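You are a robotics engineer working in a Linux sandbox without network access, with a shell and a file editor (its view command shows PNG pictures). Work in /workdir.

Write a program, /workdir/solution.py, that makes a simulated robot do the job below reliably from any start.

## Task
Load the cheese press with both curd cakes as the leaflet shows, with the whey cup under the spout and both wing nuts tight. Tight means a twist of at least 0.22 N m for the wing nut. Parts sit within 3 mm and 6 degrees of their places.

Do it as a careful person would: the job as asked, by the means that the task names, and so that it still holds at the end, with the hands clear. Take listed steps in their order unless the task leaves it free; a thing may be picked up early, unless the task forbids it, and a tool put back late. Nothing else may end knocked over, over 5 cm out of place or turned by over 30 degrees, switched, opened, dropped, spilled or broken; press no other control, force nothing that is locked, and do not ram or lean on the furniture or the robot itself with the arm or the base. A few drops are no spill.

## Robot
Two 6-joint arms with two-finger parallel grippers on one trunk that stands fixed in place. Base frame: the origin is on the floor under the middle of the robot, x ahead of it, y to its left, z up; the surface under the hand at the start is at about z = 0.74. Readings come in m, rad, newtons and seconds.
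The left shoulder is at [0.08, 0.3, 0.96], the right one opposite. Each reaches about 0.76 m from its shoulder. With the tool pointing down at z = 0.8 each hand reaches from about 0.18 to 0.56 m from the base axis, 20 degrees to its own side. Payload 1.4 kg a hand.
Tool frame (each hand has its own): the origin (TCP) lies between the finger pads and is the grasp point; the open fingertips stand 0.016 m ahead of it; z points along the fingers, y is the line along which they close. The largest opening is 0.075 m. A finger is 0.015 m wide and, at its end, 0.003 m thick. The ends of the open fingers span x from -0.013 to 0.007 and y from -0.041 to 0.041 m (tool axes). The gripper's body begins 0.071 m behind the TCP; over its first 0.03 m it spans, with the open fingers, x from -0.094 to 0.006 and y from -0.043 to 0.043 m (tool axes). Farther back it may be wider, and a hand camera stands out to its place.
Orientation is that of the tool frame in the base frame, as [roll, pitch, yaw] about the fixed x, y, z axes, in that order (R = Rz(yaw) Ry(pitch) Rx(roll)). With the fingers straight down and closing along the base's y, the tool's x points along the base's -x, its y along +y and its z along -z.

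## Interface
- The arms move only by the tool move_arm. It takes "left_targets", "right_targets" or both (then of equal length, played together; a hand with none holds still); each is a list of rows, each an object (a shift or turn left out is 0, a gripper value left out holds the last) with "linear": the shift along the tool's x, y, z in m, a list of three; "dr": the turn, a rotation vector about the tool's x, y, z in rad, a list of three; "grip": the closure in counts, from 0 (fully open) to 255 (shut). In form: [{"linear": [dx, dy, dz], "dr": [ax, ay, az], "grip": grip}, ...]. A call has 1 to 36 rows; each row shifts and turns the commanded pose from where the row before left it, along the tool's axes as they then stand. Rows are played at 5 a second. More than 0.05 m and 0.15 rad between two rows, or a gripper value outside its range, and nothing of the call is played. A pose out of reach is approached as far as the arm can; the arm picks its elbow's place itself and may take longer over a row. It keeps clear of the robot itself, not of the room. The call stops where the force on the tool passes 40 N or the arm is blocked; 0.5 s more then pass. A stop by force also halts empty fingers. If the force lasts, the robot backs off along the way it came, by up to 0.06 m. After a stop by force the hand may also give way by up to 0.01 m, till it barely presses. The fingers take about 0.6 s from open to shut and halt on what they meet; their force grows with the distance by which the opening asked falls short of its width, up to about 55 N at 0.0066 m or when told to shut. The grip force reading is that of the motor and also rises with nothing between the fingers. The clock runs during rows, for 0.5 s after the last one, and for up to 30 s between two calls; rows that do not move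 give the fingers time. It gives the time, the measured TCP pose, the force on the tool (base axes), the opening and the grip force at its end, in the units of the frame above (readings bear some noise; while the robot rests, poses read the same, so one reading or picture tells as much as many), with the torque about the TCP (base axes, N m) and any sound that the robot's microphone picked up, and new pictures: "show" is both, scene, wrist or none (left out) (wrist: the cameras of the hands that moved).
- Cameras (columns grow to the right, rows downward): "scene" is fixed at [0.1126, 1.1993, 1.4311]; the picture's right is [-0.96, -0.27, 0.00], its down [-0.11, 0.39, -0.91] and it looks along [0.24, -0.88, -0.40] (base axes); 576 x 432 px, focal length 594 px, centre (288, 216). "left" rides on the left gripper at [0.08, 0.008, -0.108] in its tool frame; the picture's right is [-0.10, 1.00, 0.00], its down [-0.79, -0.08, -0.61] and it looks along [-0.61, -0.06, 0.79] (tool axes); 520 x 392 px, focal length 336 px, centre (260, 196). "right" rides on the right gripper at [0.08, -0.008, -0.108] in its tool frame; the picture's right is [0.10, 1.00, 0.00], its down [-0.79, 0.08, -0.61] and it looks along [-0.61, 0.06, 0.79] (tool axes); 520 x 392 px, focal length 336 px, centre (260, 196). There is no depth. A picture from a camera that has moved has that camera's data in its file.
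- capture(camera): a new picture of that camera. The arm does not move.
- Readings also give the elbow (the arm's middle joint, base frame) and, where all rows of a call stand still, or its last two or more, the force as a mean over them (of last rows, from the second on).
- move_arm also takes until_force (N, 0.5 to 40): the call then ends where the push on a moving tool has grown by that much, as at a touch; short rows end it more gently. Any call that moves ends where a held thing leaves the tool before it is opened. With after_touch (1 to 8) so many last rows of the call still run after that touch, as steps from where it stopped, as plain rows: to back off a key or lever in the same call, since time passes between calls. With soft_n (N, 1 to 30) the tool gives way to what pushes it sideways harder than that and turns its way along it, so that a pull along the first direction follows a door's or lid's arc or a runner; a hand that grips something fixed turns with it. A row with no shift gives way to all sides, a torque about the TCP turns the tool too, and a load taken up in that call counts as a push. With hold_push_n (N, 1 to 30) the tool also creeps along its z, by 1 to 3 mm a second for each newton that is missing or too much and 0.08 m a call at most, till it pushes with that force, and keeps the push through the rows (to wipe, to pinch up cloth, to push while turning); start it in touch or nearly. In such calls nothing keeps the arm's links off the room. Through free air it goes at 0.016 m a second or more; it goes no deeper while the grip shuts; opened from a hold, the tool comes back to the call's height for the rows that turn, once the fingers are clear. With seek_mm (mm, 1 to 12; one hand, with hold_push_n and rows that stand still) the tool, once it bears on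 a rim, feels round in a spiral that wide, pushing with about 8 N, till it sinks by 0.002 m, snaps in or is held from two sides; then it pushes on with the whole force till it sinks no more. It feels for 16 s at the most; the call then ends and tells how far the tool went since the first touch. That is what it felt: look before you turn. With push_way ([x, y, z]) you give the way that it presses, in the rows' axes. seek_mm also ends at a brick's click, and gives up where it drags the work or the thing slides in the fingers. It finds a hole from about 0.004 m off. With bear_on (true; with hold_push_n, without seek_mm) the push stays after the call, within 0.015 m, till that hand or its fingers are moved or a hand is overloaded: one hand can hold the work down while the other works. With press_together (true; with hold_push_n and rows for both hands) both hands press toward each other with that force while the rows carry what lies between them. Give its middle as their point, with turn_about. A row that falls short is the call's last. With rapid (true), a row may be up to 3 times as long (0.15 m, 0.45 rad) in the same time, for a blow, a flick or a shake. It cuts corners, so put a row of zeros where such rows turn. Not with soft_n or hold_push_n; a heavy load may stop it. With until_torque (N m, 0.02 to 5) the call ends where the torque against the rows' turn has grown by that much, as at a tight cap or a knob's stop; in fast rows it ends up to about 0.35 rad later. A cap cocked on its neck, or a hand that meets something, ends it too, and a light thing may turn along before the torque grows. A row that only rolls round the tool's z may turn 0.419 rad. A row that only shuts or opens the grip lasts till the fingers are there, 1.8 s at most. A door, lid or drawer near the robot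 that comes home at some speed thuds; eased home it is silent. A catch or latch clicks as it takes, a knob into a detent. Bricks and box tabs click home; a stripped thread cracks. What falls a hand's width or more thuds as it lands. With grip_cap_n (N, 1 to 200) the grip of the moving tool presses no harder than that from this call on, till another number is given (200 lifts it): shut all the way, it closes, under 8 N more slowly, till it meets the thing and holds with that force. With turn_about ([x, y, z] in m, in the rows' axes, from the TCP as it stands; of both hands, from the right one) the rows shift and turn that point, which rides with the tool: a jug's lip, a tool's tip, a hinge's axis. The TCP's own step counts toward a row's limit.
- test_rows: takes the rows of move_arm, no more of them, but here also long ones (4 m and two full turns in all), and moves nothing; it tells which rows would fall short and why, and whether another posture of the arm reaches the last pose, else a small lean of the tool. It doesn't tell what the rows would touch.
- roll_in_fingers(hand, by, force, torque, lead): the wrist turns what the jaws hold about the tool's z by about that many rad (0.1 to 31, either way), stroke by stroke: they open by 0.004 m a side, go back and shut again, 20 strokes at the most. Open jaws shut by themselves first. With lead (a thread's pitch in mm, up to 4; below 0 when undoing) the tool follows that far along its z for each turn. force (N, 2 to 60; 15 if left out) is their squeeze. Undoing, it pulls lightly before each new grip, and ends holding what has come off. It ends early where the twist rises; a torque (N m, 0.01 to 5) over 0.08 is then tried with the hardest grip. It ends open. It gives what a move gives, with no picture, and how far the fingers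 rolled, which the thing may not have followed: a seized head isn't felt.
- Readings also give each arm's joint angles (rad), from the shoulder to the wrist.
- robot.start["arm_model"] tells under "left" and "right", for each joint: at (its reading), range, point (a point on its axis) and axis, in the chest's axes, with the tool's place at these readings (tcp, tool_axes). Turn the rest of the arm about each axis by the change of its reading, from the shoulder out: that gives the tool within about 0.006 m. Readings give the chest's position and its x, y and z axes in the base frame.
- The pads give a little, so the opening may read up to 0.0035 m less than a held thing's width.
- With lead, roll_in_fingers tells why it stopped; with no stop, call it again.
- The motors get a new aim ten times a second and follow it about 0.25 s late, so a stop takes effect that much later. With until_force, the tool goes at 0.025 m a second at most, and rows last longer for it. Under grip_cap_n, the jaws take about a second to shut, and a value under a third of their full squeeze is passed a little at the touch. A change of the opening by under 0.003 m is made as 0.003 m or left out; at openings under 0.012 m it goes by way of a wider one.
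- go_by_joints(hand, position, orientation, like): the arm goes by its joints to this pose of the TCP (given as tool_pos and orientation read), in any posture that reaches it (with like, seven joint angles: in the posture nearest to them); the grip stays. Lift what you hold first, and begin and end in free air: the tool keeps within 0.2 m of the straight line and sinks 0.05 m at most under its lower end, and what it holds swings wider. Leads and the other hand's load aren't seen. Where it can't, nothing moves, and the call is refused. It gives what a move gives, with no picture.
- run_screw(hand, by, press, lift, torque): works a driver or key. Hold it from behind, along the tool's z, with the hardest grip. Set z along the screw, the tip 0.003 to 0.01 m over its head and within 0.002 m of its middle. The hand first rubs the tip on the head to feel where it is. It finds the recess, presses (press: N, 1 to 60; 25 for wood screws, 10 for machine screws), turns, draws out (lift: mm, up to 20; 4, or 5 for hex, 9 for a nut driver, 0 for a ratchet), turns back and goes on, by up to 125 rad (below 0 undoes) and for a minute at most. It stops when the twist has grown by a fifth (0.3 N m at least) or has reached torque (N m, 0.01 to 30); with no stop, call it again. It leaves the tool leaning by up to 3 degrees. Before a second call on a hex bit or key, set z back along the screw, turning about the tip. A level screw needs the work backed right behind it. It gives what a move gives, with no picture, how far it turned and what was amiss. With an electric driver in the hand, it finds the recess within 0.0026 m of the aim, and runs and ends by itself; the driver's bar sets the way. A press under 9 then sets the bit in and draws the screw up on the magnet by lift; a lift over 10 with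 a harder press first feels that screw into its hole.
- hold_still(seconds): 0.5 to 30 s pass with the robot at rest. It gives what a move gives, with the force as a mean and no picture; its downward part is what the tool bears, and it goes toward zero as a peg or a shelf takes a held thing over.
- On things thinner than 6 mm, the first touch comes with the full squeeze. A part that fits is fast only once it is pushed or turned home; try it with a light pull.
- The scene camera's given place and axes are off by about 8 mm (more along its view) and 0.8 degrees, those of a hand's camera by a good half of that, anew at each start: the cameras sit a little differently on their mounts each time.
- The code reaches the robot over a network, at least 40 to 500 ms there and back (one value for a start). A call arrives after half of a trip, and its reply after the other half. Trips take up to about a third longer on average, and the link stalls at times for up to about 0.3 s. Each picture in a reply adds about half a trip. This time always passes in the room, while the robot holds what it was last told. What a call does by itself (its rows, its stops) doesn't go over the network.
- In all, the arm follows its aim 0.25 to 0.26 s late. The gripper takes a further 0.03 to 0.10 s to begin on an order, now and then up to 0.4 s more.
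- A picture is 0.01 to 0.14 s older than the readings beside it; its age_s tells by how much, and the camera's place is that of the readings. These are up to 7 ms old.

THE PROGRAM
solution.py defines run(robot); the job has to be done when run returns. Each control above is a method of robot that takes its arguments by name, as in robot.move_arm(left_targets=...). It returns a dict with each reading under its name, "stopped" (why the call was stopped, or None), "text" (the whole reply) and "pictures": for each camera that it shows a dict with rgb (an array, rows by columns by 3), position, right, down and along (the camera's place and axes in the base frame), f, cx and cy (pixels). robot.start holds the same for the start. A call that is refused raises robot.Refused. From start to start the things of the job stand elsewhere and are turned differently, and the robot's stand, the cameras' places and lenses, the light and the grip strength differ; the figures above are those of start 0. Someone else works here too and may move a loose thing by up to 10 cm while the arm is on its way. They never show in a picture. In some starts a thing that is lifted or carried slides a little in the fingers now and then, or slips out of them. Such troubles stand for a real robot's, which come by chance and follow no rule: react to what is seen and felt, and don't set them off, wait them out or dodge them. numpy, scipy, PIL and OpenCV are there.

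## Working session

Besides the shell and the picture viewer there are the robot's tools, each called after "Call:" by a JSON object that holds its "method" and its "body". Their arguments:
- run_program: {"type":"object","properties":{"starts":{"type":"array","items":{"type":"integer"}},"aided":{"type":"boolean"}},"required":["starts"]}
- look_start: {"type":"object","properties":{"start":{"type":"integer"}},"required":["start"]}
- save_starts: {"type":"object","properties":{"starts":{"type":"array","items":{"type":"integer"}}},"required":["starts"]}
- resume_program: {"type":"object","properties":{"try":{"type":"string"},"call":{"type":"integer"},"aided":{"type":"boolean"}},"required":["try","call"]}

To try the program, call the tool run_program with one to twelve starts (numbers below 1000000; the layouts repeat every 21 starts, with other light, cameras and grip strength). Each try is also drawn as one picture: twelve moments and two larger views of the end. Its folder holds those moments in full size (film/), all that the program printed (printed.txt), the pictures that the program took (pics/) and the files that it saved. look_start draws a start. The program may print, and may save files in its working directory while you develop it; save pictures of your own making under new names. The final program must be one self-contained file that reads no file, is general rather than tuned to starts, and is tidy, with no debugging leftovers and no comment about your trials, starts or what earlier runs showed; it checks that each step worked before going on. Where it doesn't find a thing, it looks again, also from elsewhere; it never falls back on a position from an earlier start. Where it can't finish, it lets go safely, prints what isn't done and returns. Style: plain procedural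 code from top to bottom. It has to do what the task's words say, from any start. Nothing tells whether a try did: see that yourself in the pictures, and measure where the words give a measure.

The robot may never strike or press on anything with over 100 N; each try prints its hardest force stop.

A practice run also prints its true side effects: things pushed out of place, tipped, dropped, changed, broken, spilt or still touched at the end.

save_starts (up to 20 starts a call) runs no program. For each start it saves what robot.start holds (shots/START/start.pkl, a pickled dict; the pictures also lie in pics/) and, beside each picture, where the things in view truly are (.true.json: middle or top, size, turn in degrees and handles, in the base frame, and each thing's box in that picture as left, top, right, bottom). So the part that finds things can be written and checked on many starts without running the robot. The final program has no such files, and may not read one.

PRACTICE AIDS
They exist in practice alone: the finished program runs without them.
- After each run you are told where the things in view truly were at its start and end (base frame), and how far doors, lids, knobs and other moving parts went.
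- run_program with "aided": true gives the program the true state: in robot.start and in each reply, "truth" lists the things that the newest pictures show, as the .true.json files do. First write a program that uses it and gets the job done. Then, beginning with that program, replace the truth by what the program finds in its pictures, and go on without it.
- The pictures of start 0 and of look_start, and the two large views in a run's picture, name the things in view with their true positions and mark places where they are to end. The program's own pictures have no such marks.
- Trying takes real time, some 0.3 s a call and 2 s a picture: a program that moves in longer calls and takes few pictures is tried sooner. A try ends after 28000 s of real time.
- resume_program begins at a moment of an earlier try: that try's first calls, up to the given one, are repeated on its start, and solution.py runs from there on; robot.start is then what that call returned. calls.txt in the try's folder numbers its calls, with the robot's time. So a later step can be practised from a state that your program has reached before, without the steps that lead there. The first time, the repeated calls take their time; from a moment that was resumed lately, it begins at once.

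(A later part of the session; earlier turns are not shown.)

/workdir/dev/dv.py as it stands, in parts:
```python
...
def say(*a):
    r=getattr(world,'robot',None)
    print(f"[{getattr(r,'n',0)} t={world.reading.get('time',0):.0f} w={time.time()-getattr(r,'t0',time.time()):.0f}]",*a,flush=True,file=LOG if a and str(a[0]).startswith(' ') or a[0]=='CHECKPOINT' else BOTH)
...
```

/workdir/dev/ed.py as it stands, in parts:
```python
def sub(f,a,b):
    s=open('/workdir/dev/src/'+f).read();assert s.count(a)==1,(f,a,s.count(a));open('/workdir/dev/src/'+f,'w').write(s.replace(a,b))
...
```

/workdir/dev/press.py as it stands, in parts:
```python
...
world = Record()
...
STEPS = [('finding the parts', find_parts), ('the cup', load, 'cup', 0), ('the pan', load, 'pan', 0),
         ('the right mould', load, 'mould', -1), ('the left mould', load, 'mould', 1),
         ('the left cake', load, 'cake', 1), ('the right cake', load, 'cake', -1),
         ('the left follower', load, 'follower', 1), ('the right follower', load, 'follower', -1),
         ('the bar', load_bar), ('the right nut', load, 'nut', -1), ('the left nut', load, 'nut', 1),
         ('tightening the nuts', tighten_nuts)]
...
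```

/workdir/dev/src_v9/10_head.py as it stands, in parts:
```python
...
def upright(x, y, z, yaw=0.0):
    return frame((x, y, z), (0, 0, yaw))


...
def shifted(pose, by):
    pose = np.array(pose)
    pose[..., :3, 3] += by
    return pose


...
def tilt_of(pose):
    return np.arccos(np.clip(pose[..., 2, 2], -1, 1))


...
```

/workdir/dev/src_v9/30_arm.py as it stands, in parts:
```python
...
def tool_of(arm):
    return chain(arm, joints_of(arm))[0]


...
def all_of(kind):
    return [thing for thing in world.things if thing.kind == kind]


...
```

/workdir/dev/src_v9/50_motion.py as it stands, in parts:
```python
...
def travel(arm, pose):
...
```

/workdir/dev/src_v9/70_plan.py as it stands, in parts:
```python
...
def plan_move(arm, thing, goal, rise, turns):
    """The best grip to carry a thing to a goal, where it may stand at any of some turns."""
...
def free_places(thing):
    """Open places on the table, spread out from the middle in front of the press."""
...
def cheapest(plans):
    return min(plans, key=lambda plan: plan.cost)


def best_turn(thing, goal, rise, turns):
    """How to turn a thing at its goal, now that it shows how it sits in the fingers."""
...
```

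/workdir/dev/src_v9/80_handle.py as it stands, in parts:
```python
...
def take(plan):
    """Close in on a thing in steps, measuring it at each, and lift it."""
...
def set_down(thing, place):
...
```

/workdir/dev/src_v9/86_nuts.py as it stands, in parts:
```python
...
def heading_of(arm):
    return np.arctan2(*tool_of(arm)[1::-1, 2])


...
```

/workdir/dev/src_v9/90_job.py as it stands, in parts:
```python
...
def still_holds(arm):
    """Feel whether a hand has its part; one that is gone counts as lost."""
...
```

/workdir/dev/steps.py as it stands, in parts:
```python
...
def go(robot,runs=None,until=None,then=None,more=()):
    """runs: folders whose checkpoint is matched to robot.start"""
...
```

```bash
cd /workdir; cat dev/src/86_nuts.py dev/src/70_plan.py
```

```text
# ---------------------------------------------------------------- the wing nuts

THREAD_START, PITCH = 0.192, 0.00125
ON_ROD = np.array([0.0004, 0.0004, 0.0005, 0.003, 0.003, 0.03])
LOOKING, TURNING = 0.84, 1.36  # leans of the hand
SWING = 1.18
ON_HUB, WEDGED = 0.0182, 0.034  # openings of the hand
FULL = 55
SLIDING, TIGHT, FIRM = 0.33, 0.7, 1.1  # twists as read, well above the 0.22 asked for, because joint friction blurs them
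TIP = frame(FINGER_BACK[0] * (1, 0, 1))


def heading_of(arm):
    return np.arctan2(*tool_of(arm)[1::-1, 2])


def gap_under(nut):
    return (inv(all_of('bar')[0].pose) @ nut.pose)[2, 3] - SHAPES['bar'].high[2]


def around_nut(nut, heading, lean, height):
    """The tool with both wings of a nut between its fingers, and their tips so high over its foot."""
    return upright(*nut.pose[:3, 3], heading) @ leaning((0.021, 0, height), 0, lean) @ inv(TIP)


def swing(arm, nut, heading, lean, height):
    """Carry the fingers round a nut.  It does no harm if they slide off its hub."""
    now = (heading_of(arm), np.arccos(-tool_of(arm)[2, 2]))
    stops = np.linspace(now, (heading, lean), int(norm(np.subtract(now, (heading, lean))) / 0.2) + 2)[1:]
    path = through(arm, [around_nut(nut, *stop, height) for stop in stops])
    try:
        follow(arm, path, 0.033, free=False)
    except Slipped:
        pass


def see_nut(arm, nut):
    """Measure how high a nut is on its rod and how it is turned."""
    view = steady_view(arm)
    measure(view, world.press, 0.5, True)
    measure(view, all_of('bar')[0], 0.5, True)
    believed = upright(0, arm.side * ROD_Y, min(on_press(nut)[2, 3], THREAD_START), yaw_of(on_press(nut)))
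    seen, others = inv(camera_of(view)) @ world.press.pose @ believed, blockers(view, nut)
    prior, turns = np.diag(np.square(ON_ROD * (1.5, 1.5, 1.5, 1, 1, 1))), np.radians(np.arange(-90, 90, 7.5))
    fits = [fit_edges(view, nut.shape, seen @ upright(0, 0, 0, turn), prior, others) for turn in turns]
    scores = [fit.share - 0.05 * abs(turn) if fit else 0 for fit, turn in zip(fits, turns)]
    best = np.argmax(scores)
    if scores[best] < 0.5:
        raise Trouble(f'the {arm.name} nut is not seen on its rod')
    tie_to_press(nut, believed @ upright(0, 0, 0, turns[best] + fits[best].x[5]), ON_ROD)
    measure(view, nut, 0.5)


def twist_on(arm, nut):
    """The torque with which the nut resists being tightened."""
    twists = []
    for _ in range(3):
        take_reading(world.robot.hold_still(seconds=1.3))
        torque, force = world.reading[arm.name + '_wrist_torque'], world.reading[arm.name + '_contact_force']
        twists.append(torque + np.cross(tool_of(arm)[:3, 3] - nut.pose[:3, 3], force))
    return np.mean(twists, axis=0)[2]


def drive_nut(arm, nut, heading, end, height):
    """Shut the fingers on the wings at a slant and swing round.
    A nut that resists pries the fingers apart, so their squeeze limits the twist.
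    Returns the twist under which it no longer creeps, or 0 where it has turned all the way."""
    step, force = (0.45, 28) if gap_under(nut) < 0.002 else (np.pi, 15)
    set_grip(arm, 0, force)
    if arm.opening > WEDGED:
        force = FULL
        heading = end = max(heading - 0.3, end)
        set_grip(arm, 0, force)
        swing(arm, nut, heading, TURNING, height)
    for _ in range(30):
        if arm.opening < ON_HUB:
            if heading <= end:
                break
            heading = max(heading - step, end)
            swing(arm, nut, heading, TURNING, height)
            continue
        before = arm.opening
        twist = twist_on(arm, nut)
        if arm.opening > ON_HUB and twist < FIRM and force < FULL:
            force *= 1.41
            set_grip(arm, 0, force)
        elif before - arm.opening < 0.00025:
            return twist
    return 0


def stroke(arm, nut, least):
    """Turn a nut by up to half a turn and look at it again; returns the twist that it withstood and its turn.
    Wings that stand within a least angle of the end of the swing are taken from its start."""
    middle = bearing_of(arm, nut.pose[:3, 3])
    end = middle - SWING
    wings = end + least + (yaw_of(nut.pose) - least - end) % np.pi
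    heading = np.clip(wings - 0.6, end + 0.3, middle + SWING)
    height, twist, turn = np.clip(0.004 - gap_under(nut), 0.001, 0.004), 0, 0
    swing(arm, nut, heading, TURNING, height + 0.005)
    if settle(arm, around_nut(nut, heading, TURNING, height) @ TIP, TIP, 0.0018, (0.4, 0.4, 1, 0.01, 0.01, 0.01), 3):
        twist = drive_nut(arm, nut, heading, end, height)
        turn = heading_of(arm) + np.arcsin(min(arm.opening / 0.046, 1)) - wings
        nut.pose = nut.pose @ upright(0, 0, PITCH * turn / (2 * np.pi), turn)
        set_grip(arm, 0.06)
    swing(arm, nut, middle, LOOKING, 0.007)
    see_nut(arm, nut)
    return twist, turn + wrapped(yaw_of(nut.pose) - wings - turn, np.pi)


def screw(side, level):
    """Turn a nut till it is tight or down to a level; tells whether it is tight, and whether it turned.
    It is tight as well when the hardest grip has twice slid over its wings and left it standing."""
    arm, nut = world.arms[side < 0], world.placed['nut', side]
    rest(other_than(arm))
    set_grip(arm, 0.06)
    travel(arm, backed(around_nut(nut, bearing_of(arm, nut.pose[:3, 3]), LOOKING, 0.007), 0.06))
    look(arm)
    follow(arm, straight(arm, backed(tool_of(arm), -0.06)), 0.012)
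    see_nut(arm, nut)
    turned = stalls = 0
    for count in range(30):
        twist, turn = stroke(arm, nut, 0.6 if count % 2 else 0.52)
        turned += turn
        stalls = stalls + (twist > SLIDING) if abs(turn) < 0.05 else 0
        tight = twist > TIGHT or stalls == 2
        if tight or on_press(nut)[2, 3] < level:
            draw_back(arm, 0.06)
            return tight, abs(turned) > 0.15
    raise Trouble(f'the {arm.name} nut does not go down')


def tighten_nuts():
    """Run the nuts down evenly, the higher one first, so that the bar stays level, till neither gives any more."""
    loose = set(SIDES)
    for _ in range(20):
        heights = {side: on_press(world.placed['nut', side])[2, 3] for side in SIDES}
        side = max(loose, key=heights.get)
        near = on_press(all_of('bar')[0])[2, 3] + SHAPES['bar'].high[2] + 0.002
        level = near if heights[side] > near + 0.001 else heights[-side] - 0.0002 if -side in loose else near - 0.004
        tight, turned = screw(side, level)
        if turned:
            loose.add(-side)
        if tight:
            loose.remove(side)
        if not loose:
            return
    raise Trouble('the nuts keep giving')


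# ---------------------------------------------------------------- choosing grips

PAD = np.array([0.003, 0, 0.014])
ANY = np.radians(np.arange(-180, 180, 10))
LEANS = np.radians(np.arange(10, 66, 5))
BACK = 0.045
TIPS_BACK = 0.55  # a part that is let go with less tilt ends upright


def hold(point, width, force, headings=ANY, spare=0.020, squeeze=0.0, leans=LEANS, turn=(0, 0, 0), shy=0.0, doubt=0.004):
    """A way to hold a part: where the pads go, and from which sides of it the fingers may come.
    A shy hold stops short at first, and then the fingertips go down to what the part lies on.
    One that is turned from the part's own axes only serves to carry a fallen part into the open."""
    return Record(point=np.array(point, float), width=width, force=force, headings=headings, leans=leans,
                  opening=min(width + spare, OPEN), squeeze=squeeze, turn=turn, shy=shy, doubt=doubt)


BY_HUB = hold((0, 0, 0.0052), 0.018, 30, np.radians([-10, 0, 10, 170, 180, 190]), 0.024)
BY_WINGS = hold((0, 0, 0.009), 0.044, 20, np.radians([-90, 90]))
BY_WING_TIPS = hold((0, 0, 0.0144), 0.043, 20, np.radians([-100, -90, -80, 80, 90, 100]),
                    leans=np.radians(np.arange(60, 96, 5)), shy=0.003)
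HOLDS = dict(
    cup=[hold((0, 0, 0.024), 0.0488, 12)],
    pan=[hold((-0.056, 0, 0.0058), 0.0238, 200, [0])],
    mould=[hold((0, 0, 0.048), 0.0592, 10)],
    cake=[hold((0, 0, 0.035), 0.051, 5, squeeze=0.0065)],
    follower=[hold((0, 0, 0.034), 0.022, 25)],
    bar=[hold((s * -0.055, 0, 0.0058), 0.032, 200, [np.pi * (s < 0)]) for s in SIDES],
    nut=[BY_HUB, BY_WINGS, BY_WING_TIPS])
PICK_UPS = dict(HOLDS, nut=[BY_HUB, BY_WING_TIPS], **{
    kind: [way, hold((0, 0, length / 2), length, way.force, [0, np.pi], squeeze=way.squeeze, turn=(np.pi / 2, 0, 0))]
    for kind, length in dict(cup=0.044, mould=0.070, cake=0.045).items() for way in HOLDS[kind]})


def grip_pose(way, heading, lean):
    """The tool in the frame of the part that it holds."""
    return frame(way.point, way.turn) @ leaning((0, 0, 0), heading, lean) @ frame(-PAD - way.shy * UP)


def backed(pose, by):
    return pose @ frame((0, 0, -by))


def grip_costs(arm, thing, place, grips, rise, opening, slack=0.0):
    """How awkward each grip is where the thing stands at a place, comes from above or goes up.
    There may be many places for one grip instead."""
    poses = place @ grips
    stops = np.stack([poses, backed(poses, BACK / 2), backed(poses, BACK), shifted(poses, rise * UP)], 1)
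    room = np.full(len(poses), -1.0)
    outward = np.einsum('nij,ni->jn', poses[:, :2, :3], unit(poses[:, :2, 3] - arm.base[:2]))
    natural = ((outward[2] > -0.15) | (outward[0] < -0.3)) & (poses[:, 2, 2] < 0.35)
    if natural.any():
        room[natural] = solve_joints(arm, stops[natural])[1].reshape(-1, 4).min(1) + 20 * slack
    costs = np.full(len(poses), np.inf)
    fit = room > 0
    if fit.any():
        skin, around = hand_skin(opening), scenery(thing)
        tips = skin[:, 2] > -0.012
        stops, aloft = stops[fit].reshape(-1, 4, 4), frame(2 * UP)
        body = clearance(stops, skin[~tips], around).reshape(-1, 4).min(1)
        own = clearance(aloft @ (inv(place) @ poses)[fit], skin[skin[:, 2] < -0.06], [(thing.shape, aloft)])
        body = np.minimum(body, 0.005 + own)
        ends = clearance(stops, skin[tips], around).reshape(-1, 4).min(1)
        cost = 0.15 / (room[fit] + 0.1) + (0.007 / np.maximum(body, 1e-4)) ** 2 + 0.003 / np.maximum(ends, 1e-4)
        costs[fit] = np.where((body + slack > 0.003) & (ends + slack > 0.001), cost, np.inf)
    return costs


def hidden_from(eyes, point, apart_from):
    """From which places other things hide a point."""
    return np.any([covered(shape, carry(inv(at), eyes), carry(inv(at), point[None])[0], 0.004)
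                   for shape, at in scenery(apart_from)], axis=0)


def taking_costs(arm, thing, way, leans):
    """All grips of one way, lean by lean, and how awkward they are where the thing is now.
    The camera should have a free view, grips that have not worked are less welcome,
    and fingertips that go all the way down should stand level, and upright where one side is low."""
    grips = np.array([grip_pose(way, heading, lean) for lean in leans for heading in way.headings])
    poses, point = thing.pose @ grips, carry(thing.pose, way.point[None])[0]
    costs = grip_costs(arm, thing, thing.pose, grips, 0.025, way.opening) + 8 * max(-arm.side * thing.pose[1, 3] - 0.05, 0)
    costs += sum(1.5 * hidden_from((backed(poses, back) @ arm.mount)[:, :3, 3], point, thing) for back in (0, BACK))
    costs += sum(0.5 * (norm(poses - tried, axis=(1, 2)) < 0.5) for tried in thing.tried)
    if way.shy:
        costs += 40 * (np.abs(poses[:, 2, 1]) - np.abs(poses[:, 2, 1]).min())
        costs += 70 * abs(thing.pose[2, 0]) * np.maximum(np.pi - 0.28 - tilt_of(poses), 0)
    return grips, costs.reshape(len(leans), -1)


def plan_move(arm, thing, goal, rise, turns):
    """The best grip to carry a thing to a goal, where it may stand at any of some turns."""
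    plans = []
    for way in HOLDS[thing.kind]:
        grips, costs = taking_costs(arm, thing, way, way.leans)
        costs += 0.4 * (way.leans[:, None] - 0.55) ** 2
        for turn in (0,) if way.headings is ANY or np.isinf(costs).all() else turns:
            putting = grip_costs(arm, thing, goal @ upright(0, 0, 0, turn), grips, rise, way.width + 0.010).reshape(costs.shape)
            total = (costs + (putting.min(1, keepdims=True) if way.headings is ANY else putting)).ravel()
            plans.append(Record(arm=arm, thing=thing, way=way, grip=grips[total.argmin()], turn=turn, cost=total.min()))
    return cheapest(plans)


def unhandy(lean):
    """The cost of a grip that leans too far for standing a part on the table."""
    return 10 * np.maximum(np.abs(lean - 0.15) - 0.75, 0)


def plan_pick_up(thing):
    """The best grip on a fallen thing; a nut may be pinched however it lies."""
    plans, leans = [], np.radians(np.arange(-175, 180, 5))
    pinch = hold((0, 0, 0.009), 0.005, 20, ANY[::2], spare=0.055, turn=turn_of(inv(thing.pose)), doubt=0.045)
    for arm in world.arms:
        for way in PICK_UPS[thing.kind] + [pinch] * (thing.kind == 'nut'):
            grips, costs = taking_costs(arm, thing, way, leans)
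            total = (costs + (25 if any(way.turn) else unhandy(leans[:, None]))).ravel()
            plans.append(Record(arm=arm, thing=thing, way=way, grip=grips[total.argmin()], cost=total.min()))
    return cheapest(plans)


def free_places(thing):
    """Open places on the table, spread out from the middle in front of the press."""
    grid = np.array([(x, y, TABLE + 0.005) for x in np.arange(0.30, 0.56, 0.03) for y in np.arange(-0.51, 0.52, 0.03)])
    gaps = np.min([distance(shape, carry(inv(at), grid)) for shape, at in scenery(thing)], axis=0)
    gaps -= norm(thing.shape.skin[:, :2], axis=1).max()
    places = []
    for k in np.argsort(norm(grid[:, :2] - (0.33, 0), axis=1) - 4 * np.minimum(gaps, 0.05)):
        if gaps[k] > 0.02 and all(norm(grid[k] - place[:3, 3]) > 0.1 for place in places):
            places.append(upright(*grid[k, :2], TABLE))
    return places[:10]


def resting_pose(thing):
    """Where on the table to let go of a held thing: so that it stands, if the grip allows,
    or else lies low, and so that it is easy to take again."""
    arm, way, leans = thing.holder, thing.holder.way, np.radians(np.arange(-50, 66, 5))
    poses = np.array([leaning((0, 0, 0), heading, lean) @ thing.pose for heading in ANY[::2] for lean in leans])
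    middles = carry(poses, thing.shape.middle[None])[:, 0]
    lowest, tilts = carry(poses, thing.shape.skin)[..., 2].min(1), tilt_of(poses)
    unsteady = np.where(tilts < TIPS_BACK, 12 * tilts, 20 + 3 * np.abs(tilts - np.pi / 2) + 400 * (middles[:, 2] - lowest))
    heading = np.arctan2(-thing.pose[1, 0], thing.pose[1, 1])
    options = []
    for place in free_places(thing)[:6]:
        at = shifted(poses, place[:3, 3] - np.c_[middles[:, :2], lowest])
        costs = unsteady + grip_costs(arm, thing, at, inv(thing.pose), 0.02, way.width + 0.010, 0.001)
        best = costs.reshape(-1, len(leans)).argmin(1) + np.arange(0, len(at), len(leans))
        again = [unhandy(lean) + grip_costs(hand, thing, at[best], grip_pose(way, heading + turn, lean), 0.025, way.opening)
                 for hand in world.arms for turn in (0, np.pi) for lean in (-1.4, -1.05, -0.75, 0.6, 1.05, 1.35, 1.65)]
        costs = costs[best] + np.minimum(np.min(again, axis=0), 18) + 4 * abs(place[1, 3])
        options.append(Record(cost=costs.min(), pose=at[best[costs.argmin()]]))
    if not options or np.isinf(cheapest(options).cost):
        raise Trouble(f'there is nowhere to put the {thing.kind} down')
    return cheapest(options).pose


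def cheapest(plans):
    return min(plans, key=lambda plan: plan.cost)


def best_turn(thing, goal, rise, turns):
    """How to turn a thing at its goal, now that it shows how it sits in the fingers."""
    arm = thing.holder
    grips = np.array([upright(0, 0, 0, turn) @ inv(thing.pose) for turn in turns])
    costs = grip_costs(arm, thing, goal, grips, rise, arm.way.width + 0.010, 0.002)
    if np.isinf(costs).all():
        raise Trouble(f'the {thing.kind} sits badly in the fingers')
    return turns[costs.argmin()]
```

```bash
cd /workdir; cat dev/steps.py dev/wrap_plain.py; awk 'length>120' dev/press.py | wc -l; awk 'length>130' dev/press.py | wc -l; awk '{print length}' dev/press.py | sort -n | tail -3; grep -v "^\[.*look\|settle" runs/041_start204/trace.txt | tail -20
```

```text
from dv import *
import glob,resource
def go(robot,runs=None,until=None,then=None,more=()):
    """runs: folders whose checkpoint is matched to robot.start"""
    try:
        first=0
        if robot.start['time']>0:
            key=lambda r:np.r_[r['left_joint angles'],r['right_joint angles'],1e-4*r['time']]
            d,f=min((np.abs(key(pickle.load(open(f,'rb'))['reading'])-key(robot.start)).max(),f) for r in runs for f in glob.glob(f'/workdir/runs/{r}/ck_*.pkl'))
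            restore(robot,f);first=int(f.split('ck_')[1][:2])+1 if then is None else then;say('resumed',f,d)
        else: begin(Logged(robot))
        trace()
        S=list(P.STEPS)+list(more)
        for k,(name,f,*a) in enumerate(S):
            if k<first: continue
            if not P.insist(f,*a): say('NOT DONE',name);break
            checkpoint('%02d'%k)
            if k==until: break
        else: say('ALL DONE')
        if until is None: P.insist(P.withdraw)
    except Exception as e:
        import traceback;tb=traceback.extract_tb(e.__traceback__);say('CRASH',repr(e),[f'{f.name}:{f.lineno}' for f in tb[1:]])
    finally:
        u=resource.getrusage(0);say(' END cpu',round(u.ru_utime),'MB',u.ru_maxrss//1000);world.robot.save()
import sys; sys.path.insert(0,'/workdir/dev')
from steps import *
def run(robot):
    go(robot,[])
30
1
130
130
131
[46 t=75 w=87]  search pan [(0.63, 0.44, [570, 262]), (0.65, 0.34, [570, 261]), (0.67, 0.33, [573, 261]), (0.62, 0.31, [571, 261])]
[46 t=75 w=93]  search cup [(0.8, 0.57, [520, 452]), (0.25, 0.13, [373, -664]), (0.28, 0.12, [315, 663]), (0.22, 0.12, [317, -661])]
[46 t=75 w=103]  search nut [(0.76, 0.51, [595, -511]), (0.74, 0.4, [408, -477]), (0.48, 0.18, [595, -512]), (0.4, 0.15, [364, -686])]
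[46 t=75 w=103] CHECKPOINT 00
[46 t=75 w=117]  TAKE nut r 1.2 w44 l35 h36 nut est [ 408.  -476.7  751. ] yaw -53.8 tilt 0.0 | true [ 424. -474.  751.] yaw -52.0 tilt 0
[47 t=97 w=130]  grip (0.064,) -> 0.0641 0.2
[56 t=113 w=146]  grip (0, 20) -> 0.0426 16.2
[58 t=115 w=149]  TAKEN nut est [ 404.  -474.9  772.5] yaw -52.2 tilt 1.0 | true [ 420. -471.  772.] yaw -52.0 tilt 1
[59 t=119 w=152]  TROUBLE the right arm stopped in row 6 (right hand): the held thing left the tool; the commanded pose is now the measured one < insist load put follow play
[60 t=120 w=153]  grip (0, 20) -> 0.0 33.3
[61 t=122 w=154]  grip (0.075,) -> 0.075 0.1
[63 t=126 w=157]  search nut [(0.44, 0.21, [459, -443]), (0.33, 0.16, [463, -430]), (0.35, 0.11, [461, -446]), (0.36, 0.1, [453, -438])]
[65 t=129 w=160]  search nut [(0.47, 0.24, [459, -440]), (0.34, 0.19, [320, -278]), (0.31, 0.18, [417, -150]), (0.3, 0.17, [410, -151])]
[67 t=135 w=165]  search nut [(0.32, 0.16, [321, -278]), (0.28, 0.15, [436, -151]), (0.26, 0.15, [417, -149]), (0.26, 0.14, [331, -280])]
[67 t=135 w=166]  search nut [(0.32, 0.16, [321, -278]), (0.28, 0.15, [436, -151]), (0.26, 0.15, [417, -149]), (0.26, 0.14, [331, -280])]
[67 t=135 w=228]  FALLEN 3 views [(53, [464, -444, 746], 86), (53, [463, -443, 749], 89), (1, [248, -701, 748], 125), (0, [526, 95, 943], 0)]
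[71 t=172 w=250]  CONFIRM True nut est [ 463.5 -443.3  748.1] yaw 81.1 tilt 89.9 | true [ 478. -440.  749.] yaw -98.0 tilt 90
[71 t=172 w=250]  FOUND nut est [ 463.5 -443.3  748.1] yaw 81.1 tilt 89.9 | true [ 478. -440.  749.] yaw -98.0 tilt 90
[71 t=172 w=259] CRASH ValueError('cannot convert float NaN to integer') ['insist:2304', 'load:2244', 'fetch:2221', 'g:81', '<lambda>:104', 'desc:89']
[71 t=172 w=259]  END cpu 64 MB 342
```

```bash
cd /workdir; python3 - <<'E'
import sys; sys.path.insert(0,'dev')
from ed import *
sub('86_nuts.py',"now = (heading_of(arm), np.arccos(-tool_of(arm)[2, 2]))","now = (heading_of(arm), np.pi - tilt_of(tool_of(arm)))")
E
sh dev/build.sh
cat > solution.py <<'E'
import sys; sys.path.insert(0,'/workdir/dev')
from steps import *
def cake(k):
    thing=P.all_of('cake')[k]
    place=P.free_places(thing)[0]
    plan=P.cheapest([P.plan_move(arm,thing,place,0.02,P.ANY) for arm in world.arms])
    P.take(plan)
    P.travel(plan.arm,P.shifted(place,0.15*P.UP)@P.upright(0,0,0,P.best_turn(thing,place,0.02,P.ANY))@np.linalg.inv(thing.pose))
    say('holds',P.still_holds(plan.arm))
    P.set_down(thing,place@P.upright(0,0,0,P.best_turn(thing,place,0.02,P.ANY)))
def run(robot):
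    P.STEPS[:]=[P.STEPS[0],('c0',cake,0),('c1',cake,1)]
    go(robot,[])
E
cat dev/src/50_motion.py
```

```text
# ---------------------------------------------------------------- moving

def play(arm, aims, grip=None, **options):
    """Send joint aims as rows, in as many calls as it takes."""
    rows = []
    for aim in aims:
        ends = chain(arm, np.array([arm.aim, aim]))[0]
        whole = inv(ends[0]) @ ends[1]
        parts = int(max(norm(whole[:3, 3]) / 0.047, norm(turn_of(whole)) / 0.14)) + 1
        poses = chain(arm, np.linspace(arm.aim, aim, parts + 1))[0]
        rows += [dict(linear=step[:3, 3].tolist(), dr=turn_of(step).tolist()) for step in inv(poses[:-1]) @ poses[1:]]
        arm.aim = aim
    if grip is not None:
        rows[0]['grip'] = grip
    for part in np.array_split(rows, (len(rows) + 35) // 36):
        take_reading(world.robot.move_arm(**{arm.name + '_targets': list(part)}, **options))
        stopped, short = world.reading['stopped'], 'out of reach' in world.reading['text']
        if stopped or short:
            arm.aim, arm.astray = (arm.q, 0) if stopped else (led(arm, arm.q, 0), 3)
            if grip is None:
                kind = Slipped if 'left the tool' in (stopped or '') else Trouble
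                raise kind(f"the {arm.name} arm {stopped or 'fell short of its aim'}")


def drive_terms(arm, q, way):
    lever, one = gravity_levers(arm, q), np.ones_like(q)
    load = -WEIGHTS[arm.held.kind] * gravity_levers(arm, q, arm.held.pose[:3, 3]) if arm.held else 0 * q
    return np.stack([one, lever, q - (0, 0.4, 1.5, 0.6, 1.57, 0), load, way * one, way * np.abs(lever), one, way * one], -1)


def led(arm, q, way):
    """The aim that brings the joints to q, where each moves the given way."""
    return q + (drive_terms(arm, q, way) * arm.drive).sum(-1)


def refresh_drive(arm, terms, kept):
    """Forget some terms of the lead, in part."""
    scale = np.ones((6, 8))
    scale[:, terms] = np.reshape(kept, (-1, 1))
    arm.drive = DRIVE_USUAL + (arm.drive - DRIVE_USUAL) * scale
    arm.drive_cov = (arm.drive_cov * scale[:, None] * scale[..., None]
                     + np.eye(8) * ((1 - scale ** 2) * DRIVE_SPREAD ** 2)[:, None])


def learn_drive(arm, aim, way, stuck):
    terms = drive_terms(arm, arm.q, way) * np.abs(way)[:, None]
    spread = np.einsum('jab,jb->ja', arm.drive_cov, terms)
    gain = spread / ((spread * terms).sum(1) + 0.0012 ** 2)[:, None]
    arm.drive += gain * (aim + 0.002 * way * stuck - led(arm, arm.q, way))[:, None]
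    arm.drive_cov -= gain[..., None] * spread[:, None]


def follow(arm, path, step=0.025, free=True, **options):
    """Go through true joint angles.  Each aim leads by the friction of the joints that move,
    and the last one lets them rest.  What is missed in free air improves that lead,
    or shows where the robot has its aim after a row fell short."""
    goals = [arm.q] + [q - joint_errors(arm, q) for q in path]
    change = np.abs(goals[-1] - goals[0])
    refresh_drive(arm, slice(6, 8), 0.96 * np.exp(-change / 0.2 - norm(change) / 0.8))
    aims, way = [], np.zeros(6)
    for start, end in zip(goals, goals[1:]):
        before, way = way, np.where(np.abs(end - start) > 0.0008, np.sign(end - start), 0)
        if (way != before).any():
            aims.append(led(arm, start, 0.75 * way))
        ends = chain(arm, np.array([start, end]))[0]
        whole = inv(ends[0]) @ ends[1]
        count = int(max(norm(whole[:3, 3]), 0.25 * norm(turn_of(whole))) / step) + 1
        aims += list(led(arm, np.linspace(start, end, count + 1)[1:], way))
    play(arm, aims + aims[-1:] * 2 + [led(arm, goals[-1], 0)], **options)
    if free and arm.astray:
        arm.aim, arm.astray = arm.aim + np.abs(way) * (arm.q - goals[-1]), arm.astray - 1
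    elif free:
        if np.abs(goals[-1] - arm.q).max() < 0.08:
            learn_drive(arm, aims[-1], way, arm.q == goals[0])
        elif norm((chain(arm, goals[-1])[0] - chain(arm, arm.q)[0]) @ (0, 0, 0.05, 1)) > 0.02:
            raise Trouble(f'the {arm.name} arm did not get to where it was sent')


def through(arm, poses, near=None):
    """Joint angles for a row of tool poses."""
    path, room = solve_joints(arm, poses, joints_of(arm) if near is None else near)
    if room.min() < -0.5:
        raise Trouble(f'the {arm.name} arm cannot reach that far')
    return path


def straight(arm, pose):
    """Joint angles along the straight way of the tool to a pose."""
    now = tool_of(arm)
    shift, turn = pose[:3, 3] - now[:3, 3], turn_of(pose @ inv(now))
    count = int(max(norm(shift), 0.2 * norm(turn)) / 0.02) + 1
    return through(arm, [frame(now[:3, 3] + part * shift, part * turn) @ shifted(now, -now[:3, 3])
                         for part in np.arange(1, count + 1) / count])


def slide(arm, shift, step=0.012, **options):
    follow(arm, straight(arm, shifted(tool_of(arm), shift)), step, **options)


def settle(arm, goal, point, within, weights, tries, free=True):
    """Bring a frame that rides on the tool to its goal, with few joints and those that slip least."""
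    for attempt in range(tries + 1):
        pose, rates = chain(arm, joints_of(arm))
        now = pose @ point
        miss = np.r_[goal[:3, 3] - now[:3, 3], turn_of(goal @ inv(now))] * weights
        if norm(miss) < within or attempt == tries:
            return norm(miss) < 2 * within
        rates[:3] += np.cross(rates[3:].T, now[:3, 3] - pose[:3, 3]).T
        rates *= np.array(weights)[:, None]
        choices = []
        for used in (np.arange(1, 64)[:, None] >> np.arange(6)) & 1:
            part = rates * used
            change = np.linalg.solve(part.T @ part + 1e-5 * np.eye(6), part.T @ miss)
            choices.append((norm(part @ change - miss) ** 2 + (0.0013 * norm(part)) ** 2, change))
        cost, change = min(choices, key=lambda choice: choice[0])
        if cost > 1.5 * norm(miss) ** 2 or np.abs(change).max() < 0.0008:
            return norm(miss) < 2 * within
        follow(arm, [joints_of(arm) + change], 0.012, free)


def set_grip(arm, opening, force=200):
    count = int(np.clip(round(255 * (1 - opening / OPEN)), 0, 255))
    play(arm, [arm.aim] * 3, count, grip_cap_n=force)


# ---------------------------------------------------------------- keeping clear

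SHELF = model(box(-0.09, 0.162, -0.435, 0.435, TABLE, 0.858, ''), step=0.1)
ROOM = 0.03


def hand_skin(opening):
    return np.vstack([carry(at, shape.skin) for shape, at in hand_parts(opening)])


def moving_skin(arm):
    load = [carry(arm.held.pose, arm.held.shape.skin)] if arm.held else []
    return np.vstack([hand_skin(arm.opening)] + load)


def scenery(apart_from):
    return [(t.shape, place_of(t)) for t in world.things if t is not apart_from] + [(SHELF, np.eye(4))]


def obstacles(arm):
    """What an arm may run into, as shapes with their poses."""
    other = other_than(arm)
    return scenery(arm.held) + [(shape, tool_of(other) @ at) for shape, at in hand_parts(other.opening)]


def clearance(poses, skin, around):
    """For each tool pose, the gap between the skin and the table or the obstacles, up to ROOM."""
    if len(poses) > 80:
        return np.r_[clearance(poses[:80], skin, around), clearance(poses[80:], skin, around)]
    points = carry(poses, skin)
    gap = np.minimum(points[..., 2].min(1) - TABLE, ROOM)
    for shape, at in around:
        corners = carry(at, np.stack(np.meshgrid(*zip(shape.low, shape.high)), -1).reshape(-1, 3))
        which, point = np.nonzero(((points > corners.min(0) - ROOM) & (points < corners.max(0) + ROOM)).all(2))
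        np.minimum.at(gap, which, distance(shape, carry(inv(at), points[which, point])))
    return gap


def plan_route(arm, goal, margin, detours=()):
    """Shortest clear way to joint angles, through places above, short of and beside both ends."""
    ends = np.array([joints_of(arm), goal])
    anchors = chain(arm, np.linspace(*ends, 3))[0]
    places = []
    for anchor in anchors:
        inward, backward = unit(np.array([arm.base - anchor[:3, 3], -anchor[:3, 2] - anchor[:3, 0]]) * (1, 1, 0))
        shifts = [by * inward for by in (0, 0.05, 0.11, 0.18)] + [0.09 * backward] + [by * np.cross(UP, inward) for by in detours]
        places += [shifted(anchor, up * UP + shift) for up in (0, 0.04, 0.09, 0.15, 0.22) for shift in shifts if up or shift.any()]
    nodes, room = solve_joints(arm, places)
    nodes = np.vstack([ends, nodes[room > 0]])
    skin, around = moving_skin(arm), obstacles(arm)
    marks = carry(chain(arm, nodes)[0], np.array([(0, 0, 0), (0.1, 0, -0.1), (-0.05, 0.1, -0.1)]))
    lengths = norm(marks[:, None] - marks, axis=3).max(2)
    at_ends = clearance(anchors[::2], skin, around)

    def clear(a, b):
        poses = chain(arm, np.linspace(nodes[a], nodes[b], int(lengths[a, b] / 0.012) + 2))[0]
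        away = norm(poses[:, None, :3, 3] - anchors[::2, :3, 3], axis=2)
        wanted = np.minimum((at_ends - 0.002 + 0.1 * away).min(1), margin)
        return all((clearance(poses[k::3], skin, around) > wanted[k::3]).all() for k in (2, 1, 0) if k < len(poses))

    queue, reached = [(0.0, 0.0, [0])], set()
    while queue:
        _, cost, route = heapq.heappop(queue)
        node = route[-1]
        if node in reached or (node and not clear(*route[-2:])):
            continue
        if node == 1:
            return nodes[route[1:]]
        reached.add(node)
        for onward in set(range(len(nodes))) - reached:
            total = cost + lengths[node, onward] + 0.04
            heapq.heappush(queue, (total + 1.3 * lengths[onward, 1], total, route + [onward]))
    return None


def travel(arm, pose):
    goal, room = solve_joints(arm, pose)
    if room[0] < -0.5:
        raise Trouble(f'the {arm.name} arm cannot reach that far')
    for margin, detours in ((0.022, ()), (0.012, ()), (0.01, (-0.12, -0.05, 0.05, 0.12))):
        route = plan_route(arm, goal[0], margin, detours)
        if route is not None:
            return follow(arm, route)
    raise Trouble(f'the {arm.name} arm finds no clear way')


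def reachable(arm, poses):
    """The first of some poses that the arm reaches with room to spare, or else the last."""
    poses = np.array(poses)
    fine = (solve_joints(arm, poses)[1] > 0) & (clearance(poses, moving_skin(arm), obstacles(arm)) > 0.015)
    return poses[fine.argmax()] if fine.any() else poses[-1]
```

Call:
{"method": "run_program", "body": {"starts": [200,201,202,203,204,205], "aided": true}}

```text
start 200: the program ran to its end; ended at 273 s after 112 calls; force stops 0; side effects: press curd broken; picture: runs/042_start200/film.png
truly, at the start (base frame, m): whey pan middle [0.574, 0.299, 0.749], turned -98.0 degrees; cheese mould middle [0.325, 0.207, 0.775], turned -101.0 degrees; curd cake middle [0.36, -0.122, 0.774], turned -72.0 degrees; wooden follower middle [0.622, -0.152, 0.767], turned -124.0 degrees; cheese mould middle [0.421, 0.257, 0.775], turned -77.0 degrees; curd cake middle [0.385, -0.202, 0.774], turned -72.0 degrees; wooden follower middle [0.525, -0.268, 0.767], turned -64.0 degrees; pressure bar middle [0.479, -0.384, 0.748], turned -5.0 degrees; whey cup middle [0.406, 0.395, 0.762], turned -98.0 degrees; wing nut middle [0.425, -0.47, 0.751], turned -75.0 degrees; wing nut middle [0.48, -0.482, 0.751], turned -114.0 degrees; curd board middle [0.373, -0.162, 0.746], turned -72.0 degrees
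truly, at the end (base frame, m): whey pan middle [0.574, 0.299, 0.749], turned -98.0 degrees; cheese mould middle [0.325, 0.207, 0.775], turned -101.0 degrees; curd cake middle [0.341, 0.002, 0.762], turned 49.0 degrees; wooden follower middle [0.622, -0.152, 0.767], turned -124.0 degrees; cheese mould middle [0.421, 0.257, 0.775], turned -77.0 degrees; curd cake middle [0.309, 0.093, 0.762], turned 28.0 degrees; wooden follower middle [0.525, -0.268, 0.767], turned -64.0 degrees; pressure bar middle [0.479, -0.384, 0.748], turned -5.0 degrees; whey cup middle [0.406, 0.395, 0.762], turned -98.0 degrees; wing nut middle [0.425, -0.47, 0.751], turned -75.0 degrees; wing nut middle [0.48, -0.482, 0.751], turned -114.0 degrees; curd board middle [0.373, -0.162, 0.746], turned -72.0 degrees
Mishap: the fingers missed the cake.
[79 t=194 w=207] holds True
[104 t=252 w=262] holds True
[111 t=266 w=276] ALL DONE

start 201: the program ran to its end; ended at 198 s after 93 calls; force stops 0; side effects: none; picture: runs/042_start201/film.png
truly, at the start (base frame, m): whey pan middle [0.592, 0.277, 0.749], turned -73.0 degrees; cheese mould middle [0.35, 0.266, 0.775], turned -94.0 degrees; curd cake middle [0.335, -0.125, 0.774], turned -58.0 degrees; wooden follower middle [0.538, -0.162, 0.767], turned -104.0 degrees; cheese mould middle [0.446, 0.267, 0.775], turned -114.0 degrees; curd cake middle [0.381, -0.196, 0.774], turned -58.0 degrees; wooden follower middle [0.547, -0.267, 0.767], turned -104.0 degrees; pressure bar middle [0.591, -0.398, 0.748], turned 0.0 degrees; whey cup middle [0.529, 0.465, 0.762], turned -106.0 degrees; wing nut middle [0.419, -0.484, 0.751], turned -65.0 degrees; wing nut middle [0.469, -0.472, 0.751], turned -107.0 degrees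; curd board middle [0.358, -0.16, 0.746], turned -58.0 degrees; press leaflet middle [0.736, -0.125, 0.873], turned -99.0 degrees
truly, at the end (base frame, m): whey pan middle [0.592, 0.277, 0.749], turned -73.0 degrees; cheese mould middle [0.35, 0.266, 0.775], turned -94.0 degrees; wooden follower middle [0.538, -0.162, 0.767], turned -104.0 degrees; cheese mould middle [0.446, 0.267, 0.775], turned -114.0 degrees; curd cake middle [0.333, 0.123, 0.762], turned 43.0 degrees; wooden follower middle [0.547, -0.267, 0.767], turned -104.0 degrees; pressure bar middle [0.591, -0.398, 0.748], turned 0.0 degrees; whey cup middle [0.529, 0.465, 0.762], turned -106.0 degrees; wing nut middle [0.419, -0.484, 0.751], turned -65.0 degrees; wing nut middle [0.469, -0.472, 0.751], turned -107.0 degrees; curd board middle [0.358, -0.16, 0.746], turned -58.0 degrees; press leaflet middle [0.736, -0.125, 0.873], turned -99.0 degrees
[61 t=131 w=156] holds True
[84 t=178 w=203] holds True
[92 t=192 w=216] ALL DONE

start 202: the program ran to its end; ended at 191 s after 94 calls; force stops 0; side effects: none; picture: runs/042_start202/film.png
truly, at the start (base frame, m): whey pan middle [0.656, 0.293, 0.749], turned -103.0 degrees; cheese mould middle [0.352, 0.222, 0.775], turned -67.0 degrees; curd cake middle [0.377, -0.18, 0.774], turned -113.0 degrees; wooden follower middle [0.543, -0.188, 0.767], turned -103.0 degrees; cheese mould middle [0.487, 0.24, 0.775], turned -62.0 degrees; curd cake middle [0.345, -0.257, 0.774], turned -113.0 degrees; wooden follower middle [0.601, -0.285, 0.767], turned -63.0 degrees; pressure bar middle [0.51, -0.392, 0.748], turned -8.0 degrees; whey cup middle [0.515, 0.479, 0.762], turned -89.0 degrees; wing nut middle [0.368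, -0.5, 0.751], turned -106.0 degrees; wing nut middle [0.543, -0.482, 0.751], turned -53.0 degrees; curd board middle [0.361, -0.219, 0.746], turned -113.0 degrees; press leaflet middle [0.764, -0.045, 0.873], turned -86.0 degrees
truly, at the end (base frame, m): whey pan middle [0.656, 0.293, 0.749], turned -103.0 degrees; cheese mould middle [0.352, 0.222, 0.775], turned -67.0 degrees; curd cake middle [0.337, 0.119, 0.762], turned -133.0 degrees; wooden follower middle [0.543, -0.188, 0.767], turned -103.0 degrees; cheese mould middle [0.487, 0.24, 0.775], turned -62.0 degrees; curd cake middle [0.336, 0.001, 0.762], turned -138.0 degrees; wooden follower middle [0.601, -0.285, 0.767], turned -63.0 degrees; pressure bar middle [0.51, -0.392, 0.748], turned -8.0 degrees; whey cup middle [0.515, 0.479, 0.762], turned -89.0 degrees; wing nut middle [0.368, -0.5, 0.751], turned -106.0 degrees; wing nut middle [0.543, -0.482, 0.751], turned -53.0 degrees; curd board middle [0.361, -0.219, 0.746], turned -113.0 degrees
[61 t=126 w=150] holds True
[86 t=173 w=196] holds True
[93 t=185 w=209] ALL DONE

start 203: the program ran to its end; ended at 247 s after 116 calls; force stops 0; side effects: none; picture: runs/042_start203/film.png
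truly, at the start (base frame, m): whey pan middle [0.63, 0.269, 0.749], turned -71.0 degrees; cheese mould middle [0.49, 0.312, 0.775], turned -107.0 degrees; curd cake middle [0.42, -0.209, 0.774], turned -80.0 degrees; wooden follower middle [0.677, -0.227, 0.767], turned -97.0 degrees; cheese mould middle [0.475, 0.188, 0.775], turned -98.0 degrees; curd cake middle [0.434, -0.292, 0.774], turned -80.0 degrees; wooden follower middle [0.543, -0.3, 0.767], turned -84.0 degrees; pressure bar middle [0.57, -0.392, 0.748], turned 5.0 degrees; whey cup middle [0.459, 0.396, 0.762], turned -71.0 degrees; wing nut middle [0.367, -0.471, 0.751], turned -54.0 degrees; wing nut middle [0.465, -0.469, 0.751], turned -52.0 degrees; curd board middle [0.427, -0.25, 0.746], turned -80.0 degrees
truly, at the end (base frame, m): whey pan middle [0.63, 0.269, 0.749], turned -71.0 degrees; cheese mould middle [0.49, 0.312, 0.775], turned -107.0 degrees; curd cake middle [0.321, 0.0, 0.762], turned 61.0 degrees; wooden follower middle [0.677, -0.227, 0.767], turned -97.0 degrees; cheese mould middle [0.475, 0.188, 0.775], turned -98.0 degrees; curd cake middle [0.381, -0.09, 0.762], turned -160.0 degrees; wooden follower middle [0.543, -0.3, 0.767], turned -84.0 degrees; pressure bar middle [0.57, -0.392, 0.748], turned 5.0 degrees; whey cup middle [0.459, 0.396, 0.762], turned -71.0 degrees; wing nut middle [0.367, -0.471, 0.751], turned -54.0 degrees; wing nut middle [0.465, -0.469, 0.751], turned -52.0 degrees; curd board middle [0.427, -0.25, 0.746], turned -80.0 degrees
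[62 t=133 w=156] holds True
Mishap: the right arm stopped in row 3 (right hand): the held thing left the tool; the commanded pose is now the measured one.
[108 t=230 w=257] holds True
[115 t=241 w=268] ALL DONE

start 204: the program ran to its end; ended at 186 s after 95 calls; force stops 0; side effects: none; picture: runs/042_start204/film.png
truly, at the start (base frame, m): whey pan middle [0.568, 0.263, 0.749], turned -80.0 degrees; cheese mould middle [0.386, 0.345, 0.775], turned -116.0 degrees; curd cake middle [0.366, -0.144, 0.774], turned -94.0 degrees; wooden follower middle [0.489, -0.173, 0.767], turned -53.0 degrees; cheese mould middle [0.428, 0.226, 0.775], turned -118.0 degrees; curd cake middle [0.36, -0.228, 0.774], turned -94.0 degrees; wooden follower middle [0.486, -0.269, 0.767], turned -66.0 degrees; pressure bar middle [0.588, -0.399, 0.748], turned 2.0 degrees; whey cup middle [0.528, 0.456, 0.762], turned -116.0 degrees; wing nut middle [0.424, -0.474, 0.751], turned -52.0 degrees; wing nut middle [0.609, -0.507, 0.751], turned -87.0 degrees; curd board middle [0.363, -0.186, 0.746], turned -94.0 degrees
truly, at the end (base frame, m): whey pan middle [0.568, 0.263, 0.749], turned -80.0 degrees; cheese mould middle [0.386, 0.345, 0.775], turned -116.0 degrees; curd cake middle [0.311, 0.122, 0.762], turned -114.0 degrees; wooden follower middle [0.489, -0.173, 0.767], turned -53.0 degrees; cheese mould middle [0.428, 0.226, 0.775], turned -118.0 degrees; curd cake middle [0.343, 0.004, 0.762], turned -100.0 degrees; wooden follower middle [0.486, -0.269, 0.767], turned -66.0 degrees; pressure bar middle [0.588, -0.399, 0.748], turned 2.0 degrees; whey cup middle [0.528, 0.456, 0.762], turned -116.0 degrees; wing nut middle [0.424,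 -0.474, 0.751], turned -52.0 degrees; wing nut middle [0.609, -0.507, 0.751], turned -87.0 degrees; curd board middle [0.363, -0.186, 0.746], turned -94.0 degrees
[61 t=123 w=148] holds True
[86 t=167 w=191] holds True
[94 t=180 w=204] ALL DONE

start 205: the program ran to its end; ended at 408 s after 189 calls; force stops 0; side effects: none; picture: runs/042_start205/film.png
truly, at the start (base frame, m): whey pan middle [0.566, 0.279, 0.749], turned -83.0 degrees; cheese mould middle [0.401, 0.34, 0.775], turned -74.0 degrees; curd cake middle [0.445, -0.23, 0.774], turned -93.0 degrees; wooden follower middle [0.633, -0.238, 0.767], turned -91.0 degrees; cheese mould middle [0.392, 0.229, 0.775], turned -78.0 degrees; curd cake middle [0.44, -0.314, 0.774], turned -93.0 degrees; wooden follower middle [0.556, -0.195, 0.767], turned -109.0 degrees; pressure bar middle [0.532, -0.395, 0.748], turned 0.0 degrees; whey cup middle [0.518, 0.462, 0.762], turned -122.0 degrees; wing nut middle [0.317, -0.375, 0.751], turned -56.0 degrees; wing nut middle [0.609, -0.457, 0.751], turned -74.0 degrees; curd board middle [0.442, -0.272, 0.746], turned -93.0 degrees
truly, at the end (base frame, m): whey pan middle [0.566, 0.279, 0.749], turned -83.0 degrees; cheese mould middle [0.401, 0.34, 0.775], turned -74.0 degrees; curd cake middle [0.31, -0.085, 0.762], turned -45.0 degrees; wooden follower middle [0.633, -0.238, 0.767], turned -91.0 degrees; cheese mould middle [0.392, 0.229, 0.775], turned -78.0 degrees; curd cake middle [0.342, 0.008, 0.762], turned -52.0 degrees; wooden follower middle [0.556, -0.195, 0.767], turned -109.0 degrees; pressure bar middle [0.532, -0.395, 0.748], turned 0.0 degrees; wing nut middle [0.317, -0.375, 0.751], turned -56.0 degrees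; wing nut middle [0.609, -0.457, 0.751], turned -74.0 degrees; curd board middle [0.442, -0.272, 0.746], turned -93.0 degrees
[60 t=129 w=156] holds True
Mishap: the right arm stopped in row 9 (right hand): the held thing left the tool; the commanded pose is now the measured one.
Mishap: the right arm stopped in row 8 (right hand): the held thing left the tool; the commanded pose is now the measured one.
Mishap: the right arm stopped in row 5 (right hand): the held thing left the tool; the commanded pose is now the measured one.
Mishap: the right arm stopped in row 6 (right hand): the held thing left the tool; the commanded pose is now the measured one.
Mishap: the right arm stopped in row 10 (right hand): the held thing left the tool; the commanded pose is now the measured one.
Mishap: the right arm stopped in row 4 (right hand): the held thing left the tool; the commanded pose is now the measured one.
Mishap: the right arm stopped in row 8 (right hand): the held thing left the tool; the commanded pose is now the measured one.
Mishap: the right arm stopped in row 8 (right hand): the held thing left the tool; the commanded pose is now the measured one.
Mishap: the right arm stopped in row 8 (right hand): the held thing left the tool; the commanded pose is now the measured one.
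Mishap: the right arm stopped in row 7 (right hand): the held thing left the tool; the commanded pose is now the measured one.
Mishap: the right arm stopped in row 5 (right hand): the held thing left the tool; the commanded pose is now the measured one.
Mishap: the fingers missed the cake.
[158 t=346 w=416] holds True
[180 t=389 w=460] holds True
[188 t=402 w=472] ALL DONE
```

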